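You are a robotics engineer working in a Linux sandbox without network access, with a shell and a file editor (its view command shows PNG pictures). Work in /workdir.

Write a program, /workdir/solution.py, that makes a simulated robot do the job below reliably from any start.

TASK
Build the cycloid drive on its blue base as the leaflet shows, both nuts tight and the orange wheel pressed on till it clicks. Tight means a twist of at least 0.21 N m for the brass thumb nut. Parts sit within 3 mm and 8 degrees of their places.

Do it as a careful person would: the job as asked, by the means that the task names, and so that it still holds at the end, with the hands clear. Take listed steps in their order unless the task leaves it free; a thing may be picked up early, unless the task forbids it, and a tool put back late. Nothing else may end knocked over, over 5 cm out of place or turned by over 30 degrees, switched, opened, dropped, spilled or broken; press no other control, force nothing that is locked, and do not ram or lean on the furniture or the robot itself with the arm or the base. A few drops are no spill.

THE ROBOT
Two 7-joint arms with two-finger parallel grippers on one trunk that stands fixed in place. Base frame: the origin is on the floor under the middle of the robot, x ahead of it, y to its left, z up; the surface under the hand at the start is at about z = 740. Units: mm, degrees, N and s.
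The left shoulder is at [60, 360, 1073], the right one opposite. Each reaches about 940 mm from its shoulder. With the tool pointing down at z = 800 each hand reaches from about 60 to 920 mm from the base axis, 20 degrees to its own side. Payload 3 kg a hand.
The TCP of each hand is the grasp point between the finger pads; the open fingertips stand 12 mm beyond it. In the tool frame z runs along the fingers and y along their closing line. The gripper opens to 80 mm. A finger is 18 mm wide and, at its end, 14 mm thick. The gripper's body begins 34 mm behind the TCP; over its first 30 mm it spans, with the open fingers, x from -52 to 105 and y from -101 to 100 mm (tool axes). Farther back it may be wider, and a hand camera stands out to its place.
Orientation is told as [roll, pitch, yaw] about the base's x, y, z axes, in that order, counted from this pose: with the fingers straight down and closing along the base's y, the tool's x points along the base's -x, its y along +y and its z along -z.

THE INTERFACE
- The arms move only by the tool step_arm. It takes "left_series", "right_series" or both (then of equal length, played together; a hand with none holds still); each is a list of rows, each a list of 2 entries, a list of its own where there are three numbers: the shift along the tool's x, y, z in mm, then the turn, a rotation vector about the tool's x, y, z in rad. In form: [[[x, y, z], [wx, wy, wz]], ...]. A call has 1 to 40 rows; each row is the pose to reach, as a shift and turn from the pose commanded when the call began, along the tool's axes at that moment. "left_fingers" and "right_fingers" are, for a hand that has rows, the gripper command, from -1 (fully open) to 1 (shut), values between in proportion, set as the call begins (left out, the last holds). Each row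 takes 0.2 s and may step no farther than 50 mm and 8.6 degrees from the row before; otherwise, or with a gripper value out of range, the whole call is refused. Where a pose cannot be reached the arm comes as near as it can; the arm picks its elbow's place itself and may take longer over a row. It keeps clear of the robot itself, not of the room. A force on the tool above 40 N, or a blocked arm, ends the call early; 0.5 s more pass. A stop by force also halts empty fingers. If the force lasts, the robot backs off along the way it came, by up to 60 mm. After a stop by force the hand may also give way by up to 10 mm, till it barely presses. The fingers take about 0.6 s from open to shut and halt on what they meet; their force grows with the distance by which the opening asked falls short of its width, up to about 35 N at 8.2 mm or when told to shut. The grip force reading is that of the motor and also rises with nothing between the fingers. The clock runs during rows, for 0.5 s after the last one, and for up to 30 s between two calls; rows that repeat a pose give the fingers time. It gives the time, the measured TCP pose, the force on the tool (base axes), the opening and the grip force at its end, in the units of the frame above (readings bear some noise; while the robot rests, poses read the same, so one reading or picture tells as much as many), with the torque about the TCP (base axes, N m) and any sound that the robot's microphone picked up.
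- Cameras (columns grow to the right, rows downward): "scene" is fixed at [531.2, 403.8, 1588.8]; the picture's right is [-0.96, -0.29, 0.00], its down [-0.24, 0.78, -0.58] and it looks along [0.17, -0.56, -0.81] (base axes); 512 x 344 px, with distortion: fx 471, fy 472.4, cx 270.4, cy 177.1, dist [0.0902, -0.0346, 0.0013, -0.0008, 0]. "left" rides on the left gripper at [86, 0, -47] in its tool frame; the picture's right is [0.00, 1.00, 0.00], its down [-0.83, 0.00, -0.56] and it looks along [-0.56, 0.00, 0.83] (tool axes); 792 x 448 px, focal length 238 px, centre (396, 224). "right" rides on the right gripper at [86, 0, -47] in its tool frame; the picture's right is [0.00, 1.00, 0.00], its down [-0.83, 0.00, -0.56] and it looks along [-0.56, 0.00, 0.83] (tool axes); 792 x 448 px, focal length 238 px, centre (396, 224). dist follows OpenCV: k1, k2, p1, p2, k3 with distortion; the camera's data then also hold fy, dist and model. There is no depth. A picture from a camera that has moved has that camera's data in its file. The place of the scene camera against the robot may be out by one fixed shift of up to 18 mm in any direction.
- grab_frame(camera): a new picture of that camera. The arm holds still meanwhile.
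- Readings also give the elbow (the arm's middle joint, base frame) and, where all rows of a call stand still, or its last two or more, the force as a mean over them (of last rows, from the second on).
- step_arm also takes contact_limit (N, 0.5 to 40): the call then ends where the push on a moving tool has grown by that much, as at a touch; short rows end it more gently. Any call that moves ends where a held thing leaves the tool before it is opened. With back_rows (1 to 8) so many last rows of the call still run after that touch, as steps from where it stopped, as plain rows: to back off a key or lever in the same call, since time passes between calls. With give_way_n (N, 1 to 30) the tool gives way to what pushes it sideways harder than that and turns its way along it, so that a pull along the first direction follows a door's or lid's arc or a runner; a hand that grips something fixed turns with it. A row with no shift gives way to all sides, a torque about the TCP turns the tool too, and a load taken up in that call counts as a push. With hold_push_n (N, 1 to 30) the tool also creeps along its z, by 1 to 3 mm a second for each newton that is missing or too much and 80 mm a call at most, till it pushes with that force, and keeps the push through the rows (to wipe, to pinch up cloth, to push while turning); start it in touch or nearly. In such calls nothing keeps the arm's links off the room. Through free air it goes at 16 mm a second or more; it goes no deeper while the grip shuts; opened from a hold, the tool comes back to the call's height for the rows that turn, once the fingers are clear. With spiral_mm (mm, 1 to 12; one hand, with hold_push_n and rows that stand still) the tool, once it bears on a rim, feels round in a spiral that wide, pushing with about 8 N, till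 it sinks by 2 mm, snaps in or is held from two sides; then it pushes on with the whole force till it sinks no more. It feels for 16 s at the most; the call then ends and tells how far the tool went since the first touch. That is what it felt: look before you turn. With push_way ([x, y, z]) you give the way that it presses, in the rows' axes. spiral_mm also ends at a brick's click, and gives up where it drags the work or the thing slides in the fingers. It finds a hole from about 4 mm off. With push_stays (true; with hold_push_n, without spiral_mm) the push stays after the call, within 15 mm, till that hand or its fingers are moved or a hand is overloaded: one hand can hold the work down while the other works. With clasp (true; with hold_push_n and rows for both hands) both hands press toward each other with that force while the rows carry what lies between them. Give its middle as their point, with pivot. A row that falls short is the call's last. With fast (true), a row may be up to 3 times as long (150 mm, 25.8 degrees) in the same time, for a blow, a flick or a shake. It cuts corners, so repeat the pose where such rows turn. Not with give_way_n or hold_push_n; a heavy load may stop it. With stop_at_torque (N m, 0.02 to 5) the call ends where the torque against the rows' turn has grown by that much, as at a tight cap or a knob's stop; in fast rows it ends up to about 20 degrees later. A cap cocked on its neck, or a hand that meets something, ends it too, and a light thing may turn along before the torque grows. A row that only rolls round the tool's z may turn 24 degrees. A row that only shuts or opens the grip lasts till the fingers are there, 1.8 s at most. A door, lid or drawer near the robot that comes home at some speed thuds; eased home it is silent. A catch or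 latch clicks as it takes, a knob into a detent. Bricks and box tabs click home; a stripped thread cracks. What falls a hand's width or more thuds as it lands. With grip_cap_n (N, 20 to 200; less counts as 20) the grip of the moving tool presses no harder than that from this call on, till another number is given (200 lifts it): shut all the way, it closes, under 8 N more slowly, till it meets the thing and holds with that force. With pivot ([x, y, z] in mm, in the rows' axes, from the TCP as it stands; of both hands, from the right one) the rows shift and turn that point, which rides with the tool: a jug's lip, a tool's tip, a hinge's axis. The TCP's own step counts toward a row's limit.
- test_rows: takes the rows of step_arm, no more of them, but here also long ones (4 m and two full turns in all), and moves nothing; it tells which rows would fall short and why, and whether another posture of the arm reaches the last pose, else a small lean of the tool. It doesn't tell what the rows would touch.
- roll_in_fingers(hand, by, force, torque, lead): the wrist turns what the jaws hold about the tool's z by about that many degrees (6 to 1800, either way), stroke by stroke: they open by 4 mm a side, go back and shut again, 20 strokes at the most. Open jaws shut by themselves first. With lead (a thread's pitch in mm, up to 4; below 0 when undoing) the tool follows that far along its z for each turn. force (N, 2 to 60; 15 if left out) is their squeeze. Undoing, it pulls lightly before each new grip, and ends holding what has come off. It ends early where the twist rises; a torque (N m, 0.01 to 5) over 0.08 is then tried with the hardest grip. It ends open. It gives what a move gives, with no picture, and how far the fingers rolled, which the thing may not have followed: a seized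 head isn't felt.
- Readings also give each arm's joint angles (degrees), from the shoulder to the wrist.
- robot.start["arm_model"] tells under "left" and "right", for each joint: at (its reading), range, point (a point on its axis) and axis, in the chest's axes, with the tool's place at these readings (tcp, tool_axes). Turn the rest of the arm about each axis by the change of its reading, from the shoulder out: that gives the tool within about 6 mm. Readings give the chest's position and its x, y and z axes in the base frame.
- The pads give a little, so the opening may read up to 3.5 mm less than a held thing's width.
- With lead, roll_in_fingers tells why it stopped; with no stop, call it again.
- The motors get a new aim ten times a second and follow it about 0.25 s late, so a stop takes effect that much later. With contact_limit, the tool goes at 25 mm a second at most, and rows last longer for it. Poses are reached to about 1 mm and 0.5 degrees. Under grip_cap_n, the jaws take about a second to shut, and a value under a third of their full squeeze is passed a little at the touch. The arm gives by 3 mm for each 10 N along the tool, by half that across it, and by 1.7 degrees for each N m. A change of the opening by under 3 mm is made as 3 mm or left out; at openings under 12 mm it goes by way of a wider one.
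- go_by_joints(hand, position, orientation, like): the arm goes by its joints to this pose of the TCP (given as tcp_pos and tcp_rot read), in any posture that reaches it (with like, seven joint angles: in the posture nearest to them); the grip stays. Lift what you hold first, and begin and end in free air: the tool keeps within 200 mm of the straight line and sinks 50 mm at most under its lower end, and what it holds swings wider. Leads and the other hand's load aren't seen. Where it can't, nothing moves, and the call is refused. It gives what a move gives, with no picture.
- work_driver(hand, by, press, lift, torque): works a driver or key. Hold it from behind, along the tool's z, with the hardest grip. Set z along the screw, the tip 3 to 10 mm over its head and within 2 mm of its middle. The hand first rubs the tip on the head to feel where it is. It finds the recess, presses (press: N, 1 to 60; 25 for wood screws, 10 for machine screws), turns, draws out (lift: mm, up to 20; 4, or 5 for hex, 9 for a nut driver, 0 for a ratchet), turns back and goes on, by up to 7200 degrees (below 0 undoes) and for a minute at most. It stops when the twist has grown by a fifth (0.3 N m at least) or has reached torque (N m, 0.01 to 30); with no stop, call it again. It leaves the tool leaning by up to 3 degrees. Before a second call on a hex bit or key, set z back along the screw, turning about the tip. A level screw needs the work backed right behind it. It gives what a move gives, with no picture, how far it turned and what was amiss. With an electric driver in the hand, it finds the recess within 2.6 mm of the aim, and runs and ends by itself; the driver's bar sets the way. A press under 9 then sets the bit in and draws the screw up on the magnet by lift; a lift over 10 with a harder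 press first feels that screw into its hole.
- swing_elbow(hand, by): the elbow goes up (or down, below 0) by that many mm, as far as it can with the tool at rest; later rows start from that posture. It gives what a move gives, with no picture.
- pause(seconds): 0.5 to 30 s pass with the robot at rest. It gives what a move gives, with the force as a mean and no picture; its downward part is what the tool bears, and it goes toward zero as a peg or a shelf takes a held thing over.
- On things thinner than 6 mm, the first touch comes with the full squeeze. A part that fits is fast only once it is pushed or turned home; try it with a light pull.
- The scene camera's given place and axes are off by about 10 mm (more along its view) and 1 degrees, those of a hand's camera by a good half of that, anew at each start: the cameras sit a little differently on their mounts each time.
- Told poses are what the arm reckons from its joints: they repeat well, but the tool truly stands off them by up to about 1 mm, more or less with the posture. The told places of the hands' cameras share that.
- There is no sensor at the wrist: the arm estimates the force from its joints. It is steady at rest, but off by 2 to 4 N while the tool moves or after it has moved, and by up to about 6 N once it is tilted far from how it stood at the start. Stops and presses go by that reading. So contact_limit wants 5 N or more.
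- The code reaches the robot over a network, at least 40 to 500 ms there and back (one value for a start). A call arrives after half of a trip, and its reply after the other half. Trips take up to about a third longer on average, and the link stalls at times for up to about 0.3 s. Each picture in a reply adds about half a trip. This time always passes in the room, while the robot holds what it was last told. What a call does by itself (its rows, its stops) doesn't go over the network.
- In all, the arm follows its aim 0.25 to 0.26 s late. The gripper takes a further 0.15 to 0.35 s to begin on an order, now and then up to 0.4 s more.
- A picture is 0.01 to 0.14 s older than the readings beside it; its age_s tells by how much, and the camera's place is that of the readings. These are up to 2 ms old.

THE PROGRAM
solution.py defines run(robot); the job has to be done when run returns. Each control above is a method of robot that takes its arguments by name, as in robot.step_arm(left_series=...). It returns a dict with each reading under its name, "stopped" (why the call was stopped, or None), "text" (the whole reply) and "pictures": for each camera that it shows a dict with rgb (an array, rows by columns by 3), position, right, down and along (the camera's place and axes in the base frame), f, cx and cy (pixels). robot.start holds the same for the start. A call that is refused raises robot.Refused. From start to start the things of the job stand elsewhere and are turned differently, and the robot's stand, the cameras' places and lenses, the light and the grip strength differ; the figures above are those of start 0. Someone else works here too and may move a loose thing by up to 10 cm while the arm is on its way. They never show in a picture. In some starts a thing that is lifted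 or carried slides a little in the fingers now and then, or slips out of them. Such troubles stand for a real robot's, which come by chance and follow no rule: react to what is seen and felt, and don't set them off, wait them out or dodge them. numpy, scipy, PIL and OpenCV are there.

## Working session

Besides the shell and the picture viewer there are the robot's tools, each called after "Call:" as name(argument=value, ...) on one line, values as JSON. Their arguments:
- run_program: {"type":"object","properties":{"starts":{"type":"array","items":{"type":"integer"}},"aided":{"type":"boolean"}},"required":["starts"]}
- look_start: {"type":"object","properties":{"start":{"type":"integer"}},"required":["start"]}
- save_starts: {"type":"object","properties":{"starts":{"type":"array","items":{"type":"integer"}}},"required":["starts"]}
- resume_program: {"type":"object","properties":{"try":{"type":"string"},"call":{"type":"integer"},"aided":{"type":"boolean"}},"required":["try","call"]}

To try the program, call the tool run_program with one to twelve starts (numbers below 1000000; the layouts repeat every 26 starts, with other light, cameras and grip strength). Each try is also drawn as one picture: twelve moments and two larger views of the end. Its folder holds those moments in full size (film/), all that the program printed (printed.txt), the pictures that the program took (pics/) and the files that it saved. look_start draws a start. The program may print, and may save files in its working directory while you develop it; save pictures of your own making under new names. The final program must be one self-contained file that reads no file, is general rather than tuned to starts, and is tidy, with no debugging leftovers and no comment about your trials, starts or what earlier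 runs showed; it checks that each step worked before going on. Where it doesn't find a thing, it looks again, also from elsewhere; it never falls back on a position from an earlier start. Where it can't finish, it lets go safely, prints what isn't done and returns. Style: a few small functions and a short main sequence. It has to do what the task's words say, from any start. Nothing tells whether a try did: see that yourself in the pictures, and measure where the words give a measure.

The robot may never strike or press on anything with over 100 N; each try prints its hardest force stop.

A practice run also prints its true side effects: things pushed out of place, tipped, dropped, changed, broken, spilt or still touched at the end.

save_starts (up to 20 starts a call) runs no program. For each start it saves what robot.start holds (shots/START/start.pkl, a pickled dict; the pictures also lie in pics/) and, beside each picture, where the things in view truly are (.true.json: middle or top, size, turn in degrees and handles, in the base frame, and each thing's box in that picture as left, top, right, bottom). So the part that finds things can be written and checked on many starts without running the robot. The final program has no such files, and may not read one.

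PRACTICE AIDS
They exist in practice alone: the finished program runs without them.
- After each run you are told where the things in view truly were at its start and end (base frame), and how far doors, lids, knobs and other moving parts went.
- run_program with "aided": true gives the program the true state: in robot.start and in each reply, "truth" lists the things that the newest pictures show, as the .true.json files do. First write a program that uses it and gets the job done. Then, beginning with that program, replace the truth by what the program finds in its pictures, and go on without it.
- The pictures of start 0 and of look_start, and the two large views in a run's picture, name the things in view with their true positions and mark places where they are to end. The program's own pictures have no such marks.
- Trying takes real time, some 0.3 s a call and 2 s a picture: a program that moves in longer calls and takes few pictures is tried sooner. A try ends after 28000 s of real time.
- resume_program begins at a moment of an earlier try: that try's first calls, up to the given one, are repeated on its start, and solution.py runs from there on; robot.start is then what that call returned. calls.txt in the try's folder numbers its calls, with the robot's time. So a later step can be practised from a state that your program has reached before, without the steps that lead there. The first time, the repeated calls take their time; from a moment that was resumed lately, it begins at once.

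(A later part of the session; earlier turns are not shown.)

```bash
cd /workdir; cat src/a_model.py src/b_vision.py
```

```text
"""Builds the cycloid drive on its blue base, in the order of the leaflet.

Lengths are in mm, angles in degrees, forces in N and torques in N m.
"""
from contextlib import suppress
from dataclasses import dataclass, replace
from functools import partial
from itertools import product

import cv2
import numpy as np
from scipy.ndimage import maximum_filter1d
from scipy.optimize import least_squares
from scipy.spatial.transform import Rotation

UP = np.array([0.0, 0.0, 1.0])
CORNERS = np.array([[1, 1], [-1, 1], [-1, -1], [1, -1]])


class Trouble(Exception):
    """A step did not work and cannot be put right."""


def spin(yaw, pitch=0.0):
    """Turn about the vertical, after a lean that swings a downward axis ahead."""
    return Rotation.from_euler("ZY", [yaw, -pitch], degrees=True).as_matrix()


def heading(angle):
    """Level unit vectors for one or more angles."""
    angle = np.radians(angle)
    return np.stack([np.cos(angle), np.sin(angle), 0 * angle], -1)


def bearing(vector):
    return np.degrees(np.arctan2(vector[1], vector[0]))


def wrap(angle, period=360):
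    return (angle + period / 2) % period - period / 2


def gap(a, b):
    """Level distance between two points."""
    return np.hypot(a[0] - b[0], a[1] - b[1])


# ---------------------------------------------------------------- the kit

TABLE = 740
STAND = 50           # from the tray's floor to the top of the blue plate
RIM = 7              # the height of the tray's rim over its floor
TRAY_HALF = np.array([155.0, 287.0])
PIN_CIRCLE, POST_SPAN, HOLE_CIRCLE, THROW = 46.0, 70.0, 28.4, 3.45
THREAD = 2150        # the turn that takes a nut from the tip of its post down to the bridge
TIGHT = 0.21


def wall(corners, low, high, count, closed=True):
    """Edge points (x, y, low, high, normal x, normal y) along a path with the thing on its left."""
    path = np.vstack([corners, corners[:1]]) if closed else np.array(corners, float)
    run = np.r_[0, np.cumsum(np.linalg.norm(np.diff(path, axis=0), axis=1))]
    at = (np.arange(count) + 0.5) / count * run[-1]
    here, behind, ahead = (np.c_[np.interp(at + d, run, path[:, 0]), np.interp(at + d, run, path[:, 1])]
                           for d in (0, -0.3, 0.3))
    way = (ahead - behind) / np.linalg.norm(ahead - behind, axis=1, keepdims=True)
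    return np.c_[here, np.full(count, low), np.full(count, high), way[:, 1], -way[:, 0]]


def circle(radius, centre=(0, 0)):
    return np.reshape(radius, (-1, 1)) * heading(np.arange(360.0))[:, :2] + centre[:2]


def drum(radius, low, high, count=40):
    return wall(circle(radius), low, high, count)


def hull(*shapes):
    return cv2.convexHull(np.vstack(shapes).astype(np.float32))[:, 0].astype(float)


def disc_edges():
    turn = np.arange(360.0)
    edges = wall((PIN_CIRCLE * heading(turn + 36) - THROW * heading(6 * turn + 36))[:, :2], 0, 8, 70)
    edges[:, :2] -= 9.5 * edges[:, 4:]
    return edges


def bridge_edges():
    bar = wall(hull(circle(11.8, (-70, 0)), circle(11.8, (70, 0))), 0, 8, 90)
    boss = drum(21.9, 0, 8)
    return np.vstack([bar[abs(bar[:, 0]) > 20], boss[abs(boss[:, 1]) > 14]])


def ring(outer, inner, height):
    return np.vstack([drum(outer, height, height, 32), wall(circle(inner)[::-1], height, height, 32)])


@dataclass(frozen=True, eq=False)
class Kind:
    name: str
    tone: str             # the colour that its edges enclose
    contrast: float       # the step in that tone which counts as a full edge
    edges: np.ndarray
    columns: tuple        # its bulk as upright cylinders (x, radius, top); the fingers take the first
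    grip: float = 0       # height of the TCP over its foot
    period: float = 0     # after this turn its edges look the same; 0 if they are round
    key: float = 0        # after this turn it fits again; 0 if it fits any way round
    count: int = 1
    rest: float = 0       # height of its foot over the tray
    sure: float = 0.75    # the share of its edges that has to show before it is believed in

    @property
    def width(self):
        return 2 * self.columns[0][1]

    @property
    def radius(self):
        return max(abs(x) + radius for x, radius, _ in self.columns)


TRAY = Kind("tray", "beige", 0.12, wall(CORNERS * TRAY_HALF, 0, 3, 100), ((0, 286, 0),), period=180)
BASE = Kind("base", "blue", 0.4, wall(hull(circle(56.6), circle(11.9, (0, 69.8)), circle(11.9, (0, -69.8))), -8, 0, 120),
            ((0, 82, 0),), period=180)
CAM = Kind("cam", "red", 0.6, drum(9.7, 0, 19), ((0, 10, 19),), 16, key=360)
CAM_HOLE = Kind("cam's hole", "dark", 0.3, wall(np.maximum(circle(3.9), [-2.6, -9]) - [THROW, 0], 19, 19, 30),
                ((0, 4, 19),), period=360)
CAM_BEARING = Kind("cam bearing", "dark", 0.35, ring(14.3, 12, 16), ((0, 16, 16),), 15, sure=0.85)
ROLLER = Kind("roller", "light", 0.3, ring(9, 3.8, 17), ((0, 9, 18),), 20.5, count=6, sure=0.88)
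DISC = Kind("lobed disc", "yellow", 0.5, disc_edges(), ((0, 20, 18), (0, 40.5, 8)), 22, 72, 72)
HUB = Kind("hub", "green", 0.4, drum(33.7, 18.5, 21.2, 60), ((0, 8.5, 50), (0, 34, 23)), 41, key=72, sure=0.65)
SPACER = Kind("spacer", "dark", 0.6, np.vstack([drum(7.6, 1.4, 25.3), drum(3, 25.5, 25.5, 16)]),
              ((0, 8, 25.5),), 25, count=2)
BRIDGE = Kind("bridge", "purple", 0.3, bridge_edges(),
              ((0, 21.5, 8), *((x, 12.5, 8) for x in (-70, -56, -42, -28, 28, 42, 56, 70))), 13, 180, 180, rest=10)
TOP_BEARING = Kind("top bearing", "red", 0.25, ring(13.4, 10.3, 10), ((0, 15, 10),), 13.5)
NUT = Kind("nut", "yellow", 0.5, drum(13.4, 5, 14.5), ((0, 14, 15),), 14.5, count=2, sure=0.8)
WHEEL = Kind("wheel", "red", 0.35, drum(22.8, 0.8, 13.5), ((0, 23.5, 14),), 14)
PARTS = BRIDGE, DISC, HUB, WHEEL, TOP_BEARING, CAM, NUT, CAM_BEARING, ROLLER, SPACER


def fallen(kind):
    """The same part lying on its side, with its axis along x. Of a bright one only the lit back counts."""
    _, radius, length = kind.columns[0]
    bright = kind.tone == "light"
    edges = wall(CORNERS * [length / 2 - 0.7 * bright, radius - 0.2], 0, 0, 48)
    bulge = np.sqrt(np.maximum(radius ** 2 - edges[:, 1] ** 2, 0.1 * radius ** 2))
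    edges[:, 2], edges[:, 3] = radius + np.where(bright & (abs(edges[:, 4]) > 0.5), bulge, -bulge), radius + bulge
    return Kind(f"fallen {kind.name}", kind.tone, 0.8 * kind.contrast, edges, ((0, radius, 2 * radius),),
                14.5, period=180, sure=0.85)


FALLEN = {kind: fallen(kind) for kind in (CAM, ROLLER, SPACER)}


@dataclass(eq=False)
class Thing:
    kind: Kind
    pos: np.ndarray       # the middle of its foot; of the base, the middle of the plate's top
    yaw: float = 0.0
    score: float = 0.0    # the share of its edges that a picture showed

    def at(self, x=0.0, y=0.0, z=0.0):
        return self.pos + spin(self.yaw) @ [x, y, z]

    def columns(self):
        """Rows of (x, y, top, radius)."""
        return [[*self.at(x, 0, top), radius] for x, radius, top in self.kind.columns]

    def matches(self, other):
        return gap(self.pos, other.pos) < 4 and abs(wrap(self.yaw - other.yaw, self.kind.period or 1)) < 8

    def overlaps(self, others):
        return any(gap(column, self.pos) < column[3] + 5 for other in others for column in other.columns())


# ---------------------------------------------------------------- seeing

CAMERA_PLACE = np.array([86.0, 0.0, -47.0])
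CAMERA_AXES = np.array([[0, 1, 0], [-0.8271, 0, -0.5621], [-0.5621, 0, 0.8271]]).T
TONES = {
    "light": lambda r, g, b: np.minimum(np.minimum(r, g), b),
    "dark": lambda r, g, b: -np.maximum(np.maximum(r, g), b),
    "red": lambda r, g, b: r - np.maximum(g, b),
    "green": lambda r, g, b: g - np.maximum(r, b),
    "blue": lambda r, g, b: np.minimum(g, b) - r,
    "yellow": lambda r, g, b: np.minimum(r, g) - b,
    "purple": lambda r, g, b: np.minimum(r, b) - g,
    "beige": lambda r, g, b: np.clip(r - b, 0, 0.5),
}


def sample(image, pixels):
    flat = np.asarray(pixels, np.float32).reshape(-1, 2)
    padded = np.resize(flat, (len(flat) // 1024 + 1, 1024, 2))
    values = cv2.remap(image, padded, None, cv2.INTER_LINEAR, borderMode=cv2.BORDER_REPLICATE)
    return values.reshape(-1, *image.shape[2:])[:len(flat)].reshape(pixels.shape[:-1] + image.shape[2:])


class Shot:
    """A picture of a hand's camera, with the pose of the tool that it was taken from.

    mount is the camera's error: a shift and a turn in its own axes, and a zoom in per cent.
    """

    def __init__(self, picture, pos, rot, opening, mount):
        self.rgb = cv2.GaussianBlur(picture["rgb"].astype(np.float32), (0, 0), 0.6)
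        self.focal, self.centre = picture["f"], np.array([picture["cx"], picture["cy"]])
        self.pos, self.rot, self.opening, self.mount = pos, rot, opening, mount
        self.tones = {}

    def tone(self, name):
        if name not in self.tones:
            self.tones[name] = TONES[name](*cv2.split(np.log(self.rgb + 10)))
        return self.tones[name]

    @property
    def eye(self):
        return self.pos + self.rot @ (CAMERA_PLACE + CAMERA_AXES @ self.mount[:3])

    def project(self, points):
        axes = self.rot @ CAMERA_AXES @ Rotation.from_rotvec(self.mount[3:6], degrees=True).as_matrix()
        seen = (points - self.eye) @ axes
        zoom = self.focal * (1 + self.mount[6] / 100)
        return self.centre + zoom * seen[..., :2] / np.maximum(seen[..., 2:], 1)

    def shows(self, pixels):
        return (abs(pixels - self.centre) < self.centre - 4).all(-1)


def silhouette(shot, kind, pos, rot):
    """The edge points of a thing as the camera sees them, their outward normals and their tangents."""
    edges = kind.edges
    eye = (shot.eye - pos) @ rot
    facing = ((eye[:2] - edges[:, :2]) * edges[:, 4:]).sum(1) > 0
    points = np.c_[edges[:, :2], np.where(facing, edges[:, 2], edges[:, 3])]
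    normals = np.c_[edges[:, 4:], np.zeros(len(edges))]
    return pos + points @ rot.T, normals @ rot.T, np.cross(UP, normals) @ rot.T


def pad_edges(shot):
    """The same for the dark finger pads."""
    lines = [((9.13, 2, 10.17), (9.13, 7, 10.17), (0, 0, 1)), ((9.13, 9.45, 8), (9.13, 9.45, -4), (0, 1, 0)),
             ((7.5, 8.13, -5.29), (-6, 8.13, -5.29), (0, 1, 0)), ((-7.8, 1.5, -5.29), (-7.8, 6.5, -5.29), (-1, 0, 0))]
    rows = [(np.add(point, [0, shot.opening / 2, 0]) * side, np.multiply(out, side), np.subtract(b, a) * side / 10)
            for a, b, out in lines for side in ([1, 1, 1], [1, -1, 1]) for point in np.linspace(a, b, 8)]
    points, normals, tangents = np.transpose(rows, (1, 0, 2)) @ shot.rot.T
    return shot.pos + points, normals, tangents


def across(shot, points, normals, tangents):
    """Pixels of edge points, and the unit steps that cross the edges outward in the picture."""
    pixels = shot.project(points)
    steps = (shot.project(points + 0.1 * tangents) - pixels)[:, ::-1] * [1, -1]
    steps *= np.sign(((shot.project(points + 0.1 * normals) - pixels) * steps).sum(1))[:, None]
    return pixels, steps / (np.linalg.norm(steps, axis=1, keepdims=True) + 1e-12)


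def find_edges(shot, tone, contrast, edges, reach):
    """Where the edges really lie, within reach pixels: pixels, directions across, and how clearly each shows."""
    pixels, steps = across(shot, *edges)
    offsets = np.arange(-reach - 2.5, reach + 2.6, 0.25)
    lines = pixels[:, None] + offsets[:, None] * steps[:, None]
    tones, colours, offsets = sample(shot.tone(tone), lines), sample(shot.rgb, lines), offsets[5:-5]
    clear = np.clip((tones[:, :-10] - tones[:, 10:]) / contrast, 0, 1) * shot.shows(pixels)[:, None]
    slope = np.linalg.norm(colours[:, 3:-7] - colours[:, 7:-3], axis=2)
    best = np.argmax(clear * np.sqrt(slope) * np.exp(-0.5 * (offsets / reach) ** 2), 1)[:, None]
    crest = np.clip(slope - 0.6 * np.take_along_axis(slope, best, 1), 0, None) * (abs(offsets - offsets[best]) < 1.3)
    shift = (crest * offsets).sum(1) / (crest.sum(1) + 1e-9)
    return pixels + shift[:, None] * steps, steps, np.take_along_axis(clear, best, 1)[:, 0]


def fit_edges(model, guess, spread, reaches=(3, 2, 1.5)):
    """Varies the numbers in guess, by about spread, till the model's edges lie on those in the pictures.

    model(numbers) lists (shot, tone, contrast, edges). Gives the numbers and the share of edges that fit.
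    """
    guess, spread = np.array(guess, float), np.array(spread, float)
    change = np.zeros(len(guess))
    for reach in reaches:
        found = [find_edges(*part, reach) for part in model(guess + change * spread)]
        pixels, steps, clear = (np.concatenate(column) for column in zip(*found))

        def misses(change):
            now = np.concatenate([shot.project(edges[0]) for shot, _, _, edges in model(guess + change * spread)])
            return ((now - pixels) * steps).sum(1)

        def costs(change):
            miss = misses(change) / (0.25 * reach)
            return np.r_[np.sign(miss) * clear * np.sqrt(np.log1p(miss ** 2)), change]

        change = least_squares(costs, change, max_nfev=8).x
    return guess + change * spread, np.mean(clear * (abs(misses(change)) < 1.2))


def refine(shot, thing, spread=(3, 3, 0.01, 5), reaches=(3, 2, 1.5), riders=()):
    """The thing, moved (x, y, z, yaw) to where the picture shows it and the riders, given in its own axes."""
    kind = thing.kind

    def model(x):
        rot = spin(x[3])
        return [(shot, t.kind.tone, t.kind.contrast, silhouette(shot, t.kind, x[:3] + rot @ t.pos, rot))
                for t in (Thing(kind, np.zeros(3)), *riders)]

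    spread = np.multiply(spread, [1, 1, 1, kind.period > 0])
    x, score = fit_edges(model, [*thing.pos, thing.yaw], spread, reaches)
    return Thing(kind, x[:3], x[3], score)


def search(shot, thing, span, turn, finest=1.5):
    """The thing, moved to the best match within span mm and turn degrees, from coarse to fine."""
    kind, tone = thing.kind, shot.tone(thing.kind.tone)
    while span > finest:
        step = span / 5
        shifts = np.mgrid[-5:6, -5:6, 0:1].reshape(3, -1).T * step
        turn_step = np.degrees(step / kind.radius)
        tried = []
        for yaw in thing.yaw + (np.arange(-turn, turn + 1e-6, turn_step) if kind.period else np.zeros(1)):
            points, normals, _ = silhouette(shot, kind, thing.pos, spin(yaw))
            inner, outer = (shot.project(points + side * max(step, 1) * normals + shifts[:, None]) for side in (-1, 1))
            rise = (sample(tone, inner) - sample(tone, outer)) * shot.shows(inner) / kind.contrast
            scores = np.tanh(rise).mean(1)
            tried.append(Thing(kind, thing.pos + shifts[scores.argmax()], yaw, scores.max()))
        thing = max(tried, key=lambda t: t.score)
        span, turn = 1.5 * step, 1.5 * turn_step
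    return thing


def inner_tone(shot, thing):
    points, normals, _ = silhouette(shot, thing.kind, thing.pos, spin(thing.yaw))
    return np.median(sample(shot.tone(thing.kind.tone), shot.project(points - 1.2 * normals)))


def detect(shot, kind, centre, half, least=0.6):
    """All things of a kind that stand at the height of centre, within half (x, y) of it; the clearest first."""
    cell = max(1.5, kind.radius / 15)
    grid = centre + np.moveaxis(np.mgrid[-half[0]:half[0]:cell, -half[1]:half[1]:cell, 0:1][..., 0], 0, -1)
    pixels = shot.project(grid + kind.edges[:, 2:4].mean() * UP)
    tone, shown = sample(shot.tone(kind.tone), pixels), shot.shows(pixels)
    if not shown.any():
        return []
    ground = np.median(tone[shown])
    tone = np.where(shown, tone - ground, 0).astype(np.float32)
    if kind.edges[0, 2] == kind.edges[0, 3]:
        size = int(kind.radius / cell) + 2
        kernel = np.zeros((2 * size + 1, 2 * size + 1), np.float32)
        for side in (-1, 1):
            spots = np.round((kind.edges[:, :2] + side * kind.edges[:, 4:]) / cell).astype(int) + size
            np.add.at(kernel, tuple(spots.T), -side / len(spots))
        blobs, span = cv2.filter2D(tone, -1, kernel), 3
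    else:
        blobs = cv2.GaussianBlur(tone, (0, 0), 0.6 * min(kind.radius, 130) / cell)
        span = np.clip(0.5 * kind.radius, 7, 60)
    peaks = (blobs == cv2.dilate(blobs, np.ones((9, 9)))) & (blobs > 0.2 * kind.contrast)
    found = []
    for seed in grid[peaks][np.argsort(-blobs[peaks])][:30]:
        thing = search(shot, Thing(kind, seed), span, kind.period / 2)
        if thing.score > 0.6 * least and inner_tone(shot, thing) > ground + 0.2 * kind.contrast:
            found.append(refine(shot, thing))
    found = sorted((t for t in found if t.score > least), key=lambda t: -t.score)
    return [t for i, t in enumerate(found) if all(gap(t.pos, u.pos) > kind.radius for u in found[:i])]


def cam_yaw(shot, cam):
    """The way from the cam's hole to its middle, or None if the hole doesn't show."""
    hole = search(shot, Thing(CAM_HOLE, cam.pos), 1.6, 180)
    hole = refine(shot, hole, (0.5, 0.5, 0.01, 20), (2, 1.5))
    way = cam.pos - hole.at(-THROW)
    return bearing(way) if hole.score > 0.7 and abs(np.linalg.norm(way) - THROW) < 1.2 else None


def pin_scores(shot, hub, yaws):
    """For each yaw of the hub, how plainly the sides of its bright pins show under the flange."""
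    axes = hub.pos + HOLE_CIRCLE * heading(yaws[:, None] + 72.0 * np.arange(5))
    points = axes[:, :, None] + np.arange(2.0, 17)[:, None] * UP
    sight = shot.eye - points
    under = points + sight * ((hub.pos[2] + 19 - points[..., 2:]) / sight[..., 2:]) - hub.pos
    open_view = np.linalg.norm(under[..., :2], axis=-1, keepdims=True) > 35
    side = np.cross(UP, sight)
    side /= np.linalg.norm(side, axis=-1, keepdims=True)
    steps = []
    for way in (-side, side):
        inner, outer = (np.log(sample(shot.rgb, shot.project(points + r * way)) + 10) for r in (2.4, 3.6))
        steps.append(np.linalg.norm(((inner - outer) * open_view).sum(2), axis=-1))
    scores = np.sqrt(steps[0] * steps[1]).sum(1) / (open_view.sum((1, 2, 3)) + 4)
    return scores / scores.mean()


def rough_mount(shot):
    """The camera's shift on its mount, from where it shows the finger pads."""
    points, normals, _ = pad_edges(shot)
    shifts = np.mgrid[-16:16:0.8, -16:16:0.8, -22:22:1.5].reshape(3, -1).T
    moved = points - (shifts @ (shot.rot @ CAMERA_AXES).T)[:, None]
    inner, outer = (sample(shot.tone("dark"), shot.project(moved + side * normals)) for side in (-1, 1))
    return shot.mount + np.r_[shifts[np.tanh((inner - outer) / 0.5).mean(1).argmax()], np.zeros(4)]


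def fit_mount(shots, base, base_spread):
    """The camera's mount and the base, fitted together to the pads and the plate in several pictures."""

    def model(x):
        parts = []
        for k, shot in enumerate(shots):
            shot.mount = x[:7]
            place = x[7:10] + x[11 + 3 * k:14 + 3 * k]
            parts += [(shot, "dark", 0.7, pad_edges(shot)),
                      (shot, BASE.tone, BASE.contrast, silhouette(shot, BASE, place, spin(x[10])))]
        return parts

    guess = np.r_[shots[0].mount, base.pos, base.yaw, np.zeros(3 * len(shots))]
    spread = np.r_[[5, 5, 5, 1, 1, 1, 0.3], base_spread, np.full(3 * len(shots), 0.1)]
    x, score = fit_edges(model, guess, spread, (8, 5, 3, 2, 1.5))
    return x[:7], Thing(BASE, x[7:10], x[10], score)



def find_tray(shots, base):
    """The tray that the base stands on: sought in the first picture, then fitted to all of them."""
    seeds = [Thing(TRAY, base.at(x, y, -STAND), base.yaw) for x in range(-100, 101, 50) for y in range(-150, 151, 50)]
    tray = max((search(shots[0], seed, 30, 4, 10) for seed in seeds), key=lambda t: t.score)

    def model(x):
        return [(shot, TRAY.tone, TRAY.contrast, silhouette(shot, TRAY, x[:3], spin(x[3]))) for shot in shots]

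    x, _ = fit_edges(model, [*tray.pos, tray.yaw], (4, 4, 0.01, 1), (5, 3, 2))
    return Thing(TRAY, x[:3], x[3], tray.score)
```

```bash
cd /workdir; cat src/c_arm.py
```

```text
# ---------------------------------------------------------------- the arms

DOWN = np.diag([-1.0, 1.0, -1.0])
TRAVEL = TABLE + 162     # at this height a held part clears all that stands on the tray
REACH = 714              # from the shoulder to the wrist
YAW_STEP = 4
YAWS = np.arange(-300.0, 300, YAW_STEP)


class Slipped(Exception):
    """The part is not in the fingers, or not as it should be."""


class Arm:
    """One arm. Its tool's attitude is a yaw and a pitch about the closing line (see spin)."""

    def __init__(self, robot, side):
        self.robot, self.side, self.sign = robot, side, 1 if side == "left" else -1
        self.shoulder = np.array([60.0, 360 * self.sign, 1073])
        self.reply, self.mount, self.held, self.heard = robot.start, np.zeros(7), None, ""
        self.calibrated = self.parked = False
        self.aim, self.aim_rot, self.yaw, self.pitch = self.pos, self.rot, self.read_yaw(), -self.read("tcp_rot")[1]

    def read(self, name):
        return self.reply[f"{self.side}_{name}"]

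    @property
    def pos(self):
        return np.array(self.read("tcp_pos"), float)

    @property
    def rot(self):
        return Rotation.from_euler("xyz", self.read("tcp_rot"), degrees=True).as_matrix() @ DOWN

    def read_yaw(self):
        middle = np.mean(self.yaw_range(self.pos))
        return middle + wrap(self.read("tcp_rot")[2] - middle)

    def yaw_range(self, pos):
        return bearing(pos - self.shoulder) - 50 * self.sign + np.array([-153, 153])

    def stretch(self, pos, yaw=0.0, pitch=0.0):
        """How far the wrist is from the shoulder with the tool at this pose, for one or more yaws."""
        axis = np.sin(np.radians(pitch)) * heading(yaw) - np.cos(np.radians(pitch)) * UP
        wrist = pos - 207 * axis - self.shoulder
        return np.hypot((wrist * axis).sum(-1), np.linalg.norm(np.cross(wrist, axis), axis=-1) - 88)

    def send(self, rows, opening=None, **limits):
        if opening is not None:
            limits[f"{self.side}_fingers"] = float(np.clip(1 - opening / 40, -1, 1))
        self.reply = self.robot.step_arm(**{f"{self.side}_series": rows}, **limits)
        self.heard += "".join(line for line in self.reply["text"].splitlines() if line.startswith("heard"))
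        self.parked = False
        note_call(self, len(rows), limits)  #DBG

    def move(self, pos=None, yaw=None, pitch=None, step=45, turn=20, rest=0, opening=None, **limits):
        """Goes straight to a pose, drawn in where that is out of reach. Tells whether it got there unstopped."""
        start = np.r_[self.aim, self.yaw, self.pitch]
        goal = np.r_[self.aim if pos is None else pos, self.yaw if yaw is None else yaw,
                     self.pitch if pitch is None else pitch]
        angle = np.hypot(*(goal - start)[3:])
        count = int(min(np.ceil(max(np.linalg.norm((goal - start)[:3]) / step, angle / turn, 1)), 40 - rest))
        rows, rotvec = [], np.zeros(3)
        for pose in np.linspace(start, goal, count + 1)[1:]:
            pos, rot = pose[:3], spin(*pose[3:]) @ DOWN
            pos = pos - max(self.stretch(pos, *pose[3:]) - REACH - 2, 0) * heading(bearing(pos - self.shoulder))
            before, rotvec = rotvec, Rotation.from_matrix(self.aim_rot.T @ rot).as_rotvec()
            if before @ rotvec < -0.2:
                rotvec = rotvec * (1 - 2 * np.pi / np.linalg.norm(rotvec))
            rows.append([((pos - self.aim) @ self.aim_rot).tolist(), rotvec.tolist()])
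        if angle / count > 7 or step > 45:
            limits["fast"] = True
        self.send(rows + rows[-1:] * rest, opening, **limits)
        arrived = not self.reply["stopped"] and "out of reach" not in self.reply["text"]
        self.aim, self.aim_rot, self.yaw, self.pitch = pos, rot, goal[3], goal[4]
        if not arrived or "hold_push_n" in limits:
            self.aim = self.pos
        if not arrived and angle > 0:
            self.aim_rot, self.yaw, self.pitch = self.rot, self.read_yaw(), -self.read("tcp_rot")[1]
        if arrived and rest and not limits.keys() - {"fast", f"{self.side}_fingers"}:
            self.learn_aim()
        if self.held and self.read("opening") < self.held.kind.width - 5:
            raise Slipped(f"the {self.held.kind.name} left the fingers")
        return arrived

    def learn_aim(self):
        """At rest in free air the readings tell where the arm's own aim lies, save for some sticking."""
        miss = self.pos - self.aim
        self.aim = self.aim + miss * (0.8 if np.linalg.norm(miss) > 1.2 else 0.4)
        self.aim_rot = Rotation.from_matrix([self.aim_rot, self.rot]).mean([0.6, 0.4]).as_matrix()

    def rise(self, height=TRAVEL, step=40, rest=0):
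        if self.aim[2] < height - 3:
            self.move(np.r_[self.aim[:2], height], step=step, rest=rest)

    def travel(self, pos, yaw, pitch=0.0, height=TRAVEL, rest=0, opening=None):
        """Goes up, then across to above pos."""
        self.rise()
        goal = np.r_[pos[:2], height]
        for _ in range(2):
            if self.move(goal, yaw, pitch, 35 if self.held else 60, rest=rest, opening=opening):
                return
        raise Trouble(f"the {self.side} arm is held up on its way")

    def park(self):
        if not self.parked:
            self.travel(self.shoulder + [440, 70 * self.sign, 0], 0, height=TRAVEL + 90)
            self.parked = True

    def fingers(self, opening):
        self.send([[[0, 0, 0], [0, 0, 0]]], opening)

    def press(self, force, rows=3, **limits):
        """Bears straight down with this force, and gives the height that the tool came to."""
        way = (-UP @ self.aim_rot).tolist()
        self.send([[[0, 0, 0], [0, 0, 0]]] * rows, hold_push_n=force, push_way=way, **limits)
        self.aim = self.pos
        return self.pos[2]

    def look(self):
        picture = self.robot.grab_frame(camera=self.side)["pictures"][self.side]
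        note_shot(self)  #DBG
        return Shot(picture, self.pos, self.rot, self.read("opening"), self.mount)

    def take(self, thing):
        """Shuts the fingers on a thing and keeps its place in them, in axes that turn with the tool's yaw."""
        self.fingers(0)
        if not -0.5 < thing.kind.width - self.read("opening") < 2.2 + 0.03 * thing.kind.width:
            raise Slipped(f"the fingers did not shut on the {thing.kind.name}")
        yaw = self.read_yaw()
        self.held = Thing(thing.kind, (thing.pos - self.pos) @ spin(yaw) * [1, 0, 1], thing.yaw - yaw)

    def carried(self):
        """The held thing, where the arm reckons it to be."""
        yaw = self.read_yaw()
        return Thing(self.held.kind, self.pos + spin(yaw) @ self.held.pos, self.held.yaw + yaw)

    def release(self, width):
        self.held = None
        self.fingers(width + 8)


# ---------------------------------------------------------------- choosing a grasp

def hand_points(opening):
    """Points on the outside of the hand (tool axes), each with the extra nearness that it is allowed from above."""

    def slab(xs, ys, z, allowed=0):
        return [(x, y, z, allowed) for x in xs for y in ys]

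    points = []
    for z, outside in ((12, 14.5), (-5, 14.5), (-15, 21), (-25, 27)):
        ys = opening / 2 + np.linspace(0, outside, 4)
        points += slab((-9, 0, 9), np.r_[ys, -ys], z, 4)
    along = np.linspace(-102, 102, 27)
    points += slab((-17, -6, 6, 17), along, -34) + slab((-28, 28), along, -52) + slab((-32, 32), along, -100)
    points += slab((-53, -41, -29), along[11:16], -41) + slab((-53,), along[11:16], -85)
    points += slab((40, 50, 60), (-8, 0, 8), -60) + slab((72, 82, 92, 102), along[10:17], -46)
    return np.array(points + slab((112,), along[10:17], -60))


def clearance(points, allowed, columns, tray):
    """For each set of hand points, the least room to the columns, the tray's rim and what stands around it."""
    x, y, z = np.moveaxis((points - tray.pos) @ spin(tray.yaw), -1, 0)
    rim = np.maximum(np.minimum(TRAY_HALF[0] - abs(x), TRAY_HALF[1] - abs(y)) - 7, z - RIM)
    bins = np.maximum(TRAY_HALF[1] + 14 - abs(y), z - np.where(y > 0, 47, 37))
    leaflet = np.maximum(TRAY_HALF[0] + 22 + 0.45 * z - x, y - 260)
    room = np.min([rim, bins, leaflet, z + allowed], axis=0)
    for column_x, column_y, top, radius in columns:
        beside = np.hypot(points[..., 0] - column_x, points[..., 1] - column_y) - radius - 1.5
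        room = np.minimum(room, np.maximum(beside, points[..., 2] + allowed - top))
    return room.min(-1)


def grip_height(kind, pitch):
    return kind.grip + 9 * abs(np.sin(np.radians(pitch))) - 12 * (1 - np.cos(np.radians(pitch)))


def pose_costs(arm, thing, yaws, pitch, columns, tray, least=2.0):
    """For each yaw, what speaks against holding the thing where it is; infinite without the least room."""
    pos = thing.pos + grip_height(thing.kind, pitch) * UP
    low, high = arm.yaw_range(pos)
    stretch = arm.stretch(pos, yaws, pitch)
    reached = (low <= yaws) & (yaws <= high) & (stretch <= REACH)
    room = np.zeros(len(yaws))
    if reached.any():
        hand = hand_points(thing.kind.width + 10)
        points = pos + np.array([hand[:, :3] @ (spin(yaw, pitch) @ DOWN).T for yaw in yaws[reached]])
        near = [c for c in columns + thing.columns()[1:] if gap(c, pos) < 150 + c[3]]
        room[reached] = clearance(points, hand[:, 3], near, tray)
    return np.where(room > least, 1.5 * np.maximum(6 - room, 0) ** 2 + 0.5 * np.maximum(stretch - 700, 0), np.inf)


@dataclass
class Move:
    cost: float
    arm: Arm
    thing: Thing
    goal: Thing
    pitch: float
    pick_yaw: float
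    place_yaw: float
    lift: float = 0       # how much higher than usual the fingers take hold
    tip: float = 0        # the change of pitch on the way, which stands a fallen thing up


def grasp_yaws(thing, tip):
    """A fallen thing is taken about square to its axis; a roller that is only moved may be taken by its ends too."""
    if thing.kind not in FALLEN.values():
        return YAWS
    return YAWS[abs(wrap(YAWS - thing.yaw, 90 if thing.kind is FALLEN[ROLLER] and not tip else 180)) < 14]


def plan_move(arm, thing, goal, pitches, columns, tray, key=0, liked_yaw=0, tip=0):
    """The best way for an arm to carry a thing to its goal, or None."""
    picks = grasp_yaws(thing, tip) - (wrap(goal.yaw - thing.yaw, YAW_STEP) if key else 0)
    turns = YAWS - picks[:, None]
    misfit = abs(wrap(thing.yaw + turns - goal.yaw, key)) > 1 if key else np.zeros(turns.shape, bool)
    best = None
    for pitch in pitches:
        if best and best.cost < abs(pitch):
            break
        costs = pose_costs(arm, replace(goal, kind=thing.kind), YAWS, pitch + tip, columns, tray, least=0.3)
        if thing.kind is HUB:     # its pins show only once it is lifted, so it may need up to half a key's turn more
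            costs = maximum_filter1d(costs, key // YAW_STEP + 1)
        costs += 0.04 * abs(YAWS - liked_yaw) + abs(pitch)
        if np.isfinite(costs.min()):
            costs = costs + pose_costs(arm, thing, picks, pitch, columns, tray)[:, None]
            costs += 0.02 * (abs(turns) + abs(picks - arm.yaw)[:, None])
            costs[misfit] = np.inf
            i, j = np.unravel_index(costs.argmin(), costs.shape)
            if costs[i, j] < (best.cost if best else np.inf):
                best = Move(costs[i, j], arm, thing, goal, pitch, picks[i], YAWS[j], tip=tip)
    return best
```

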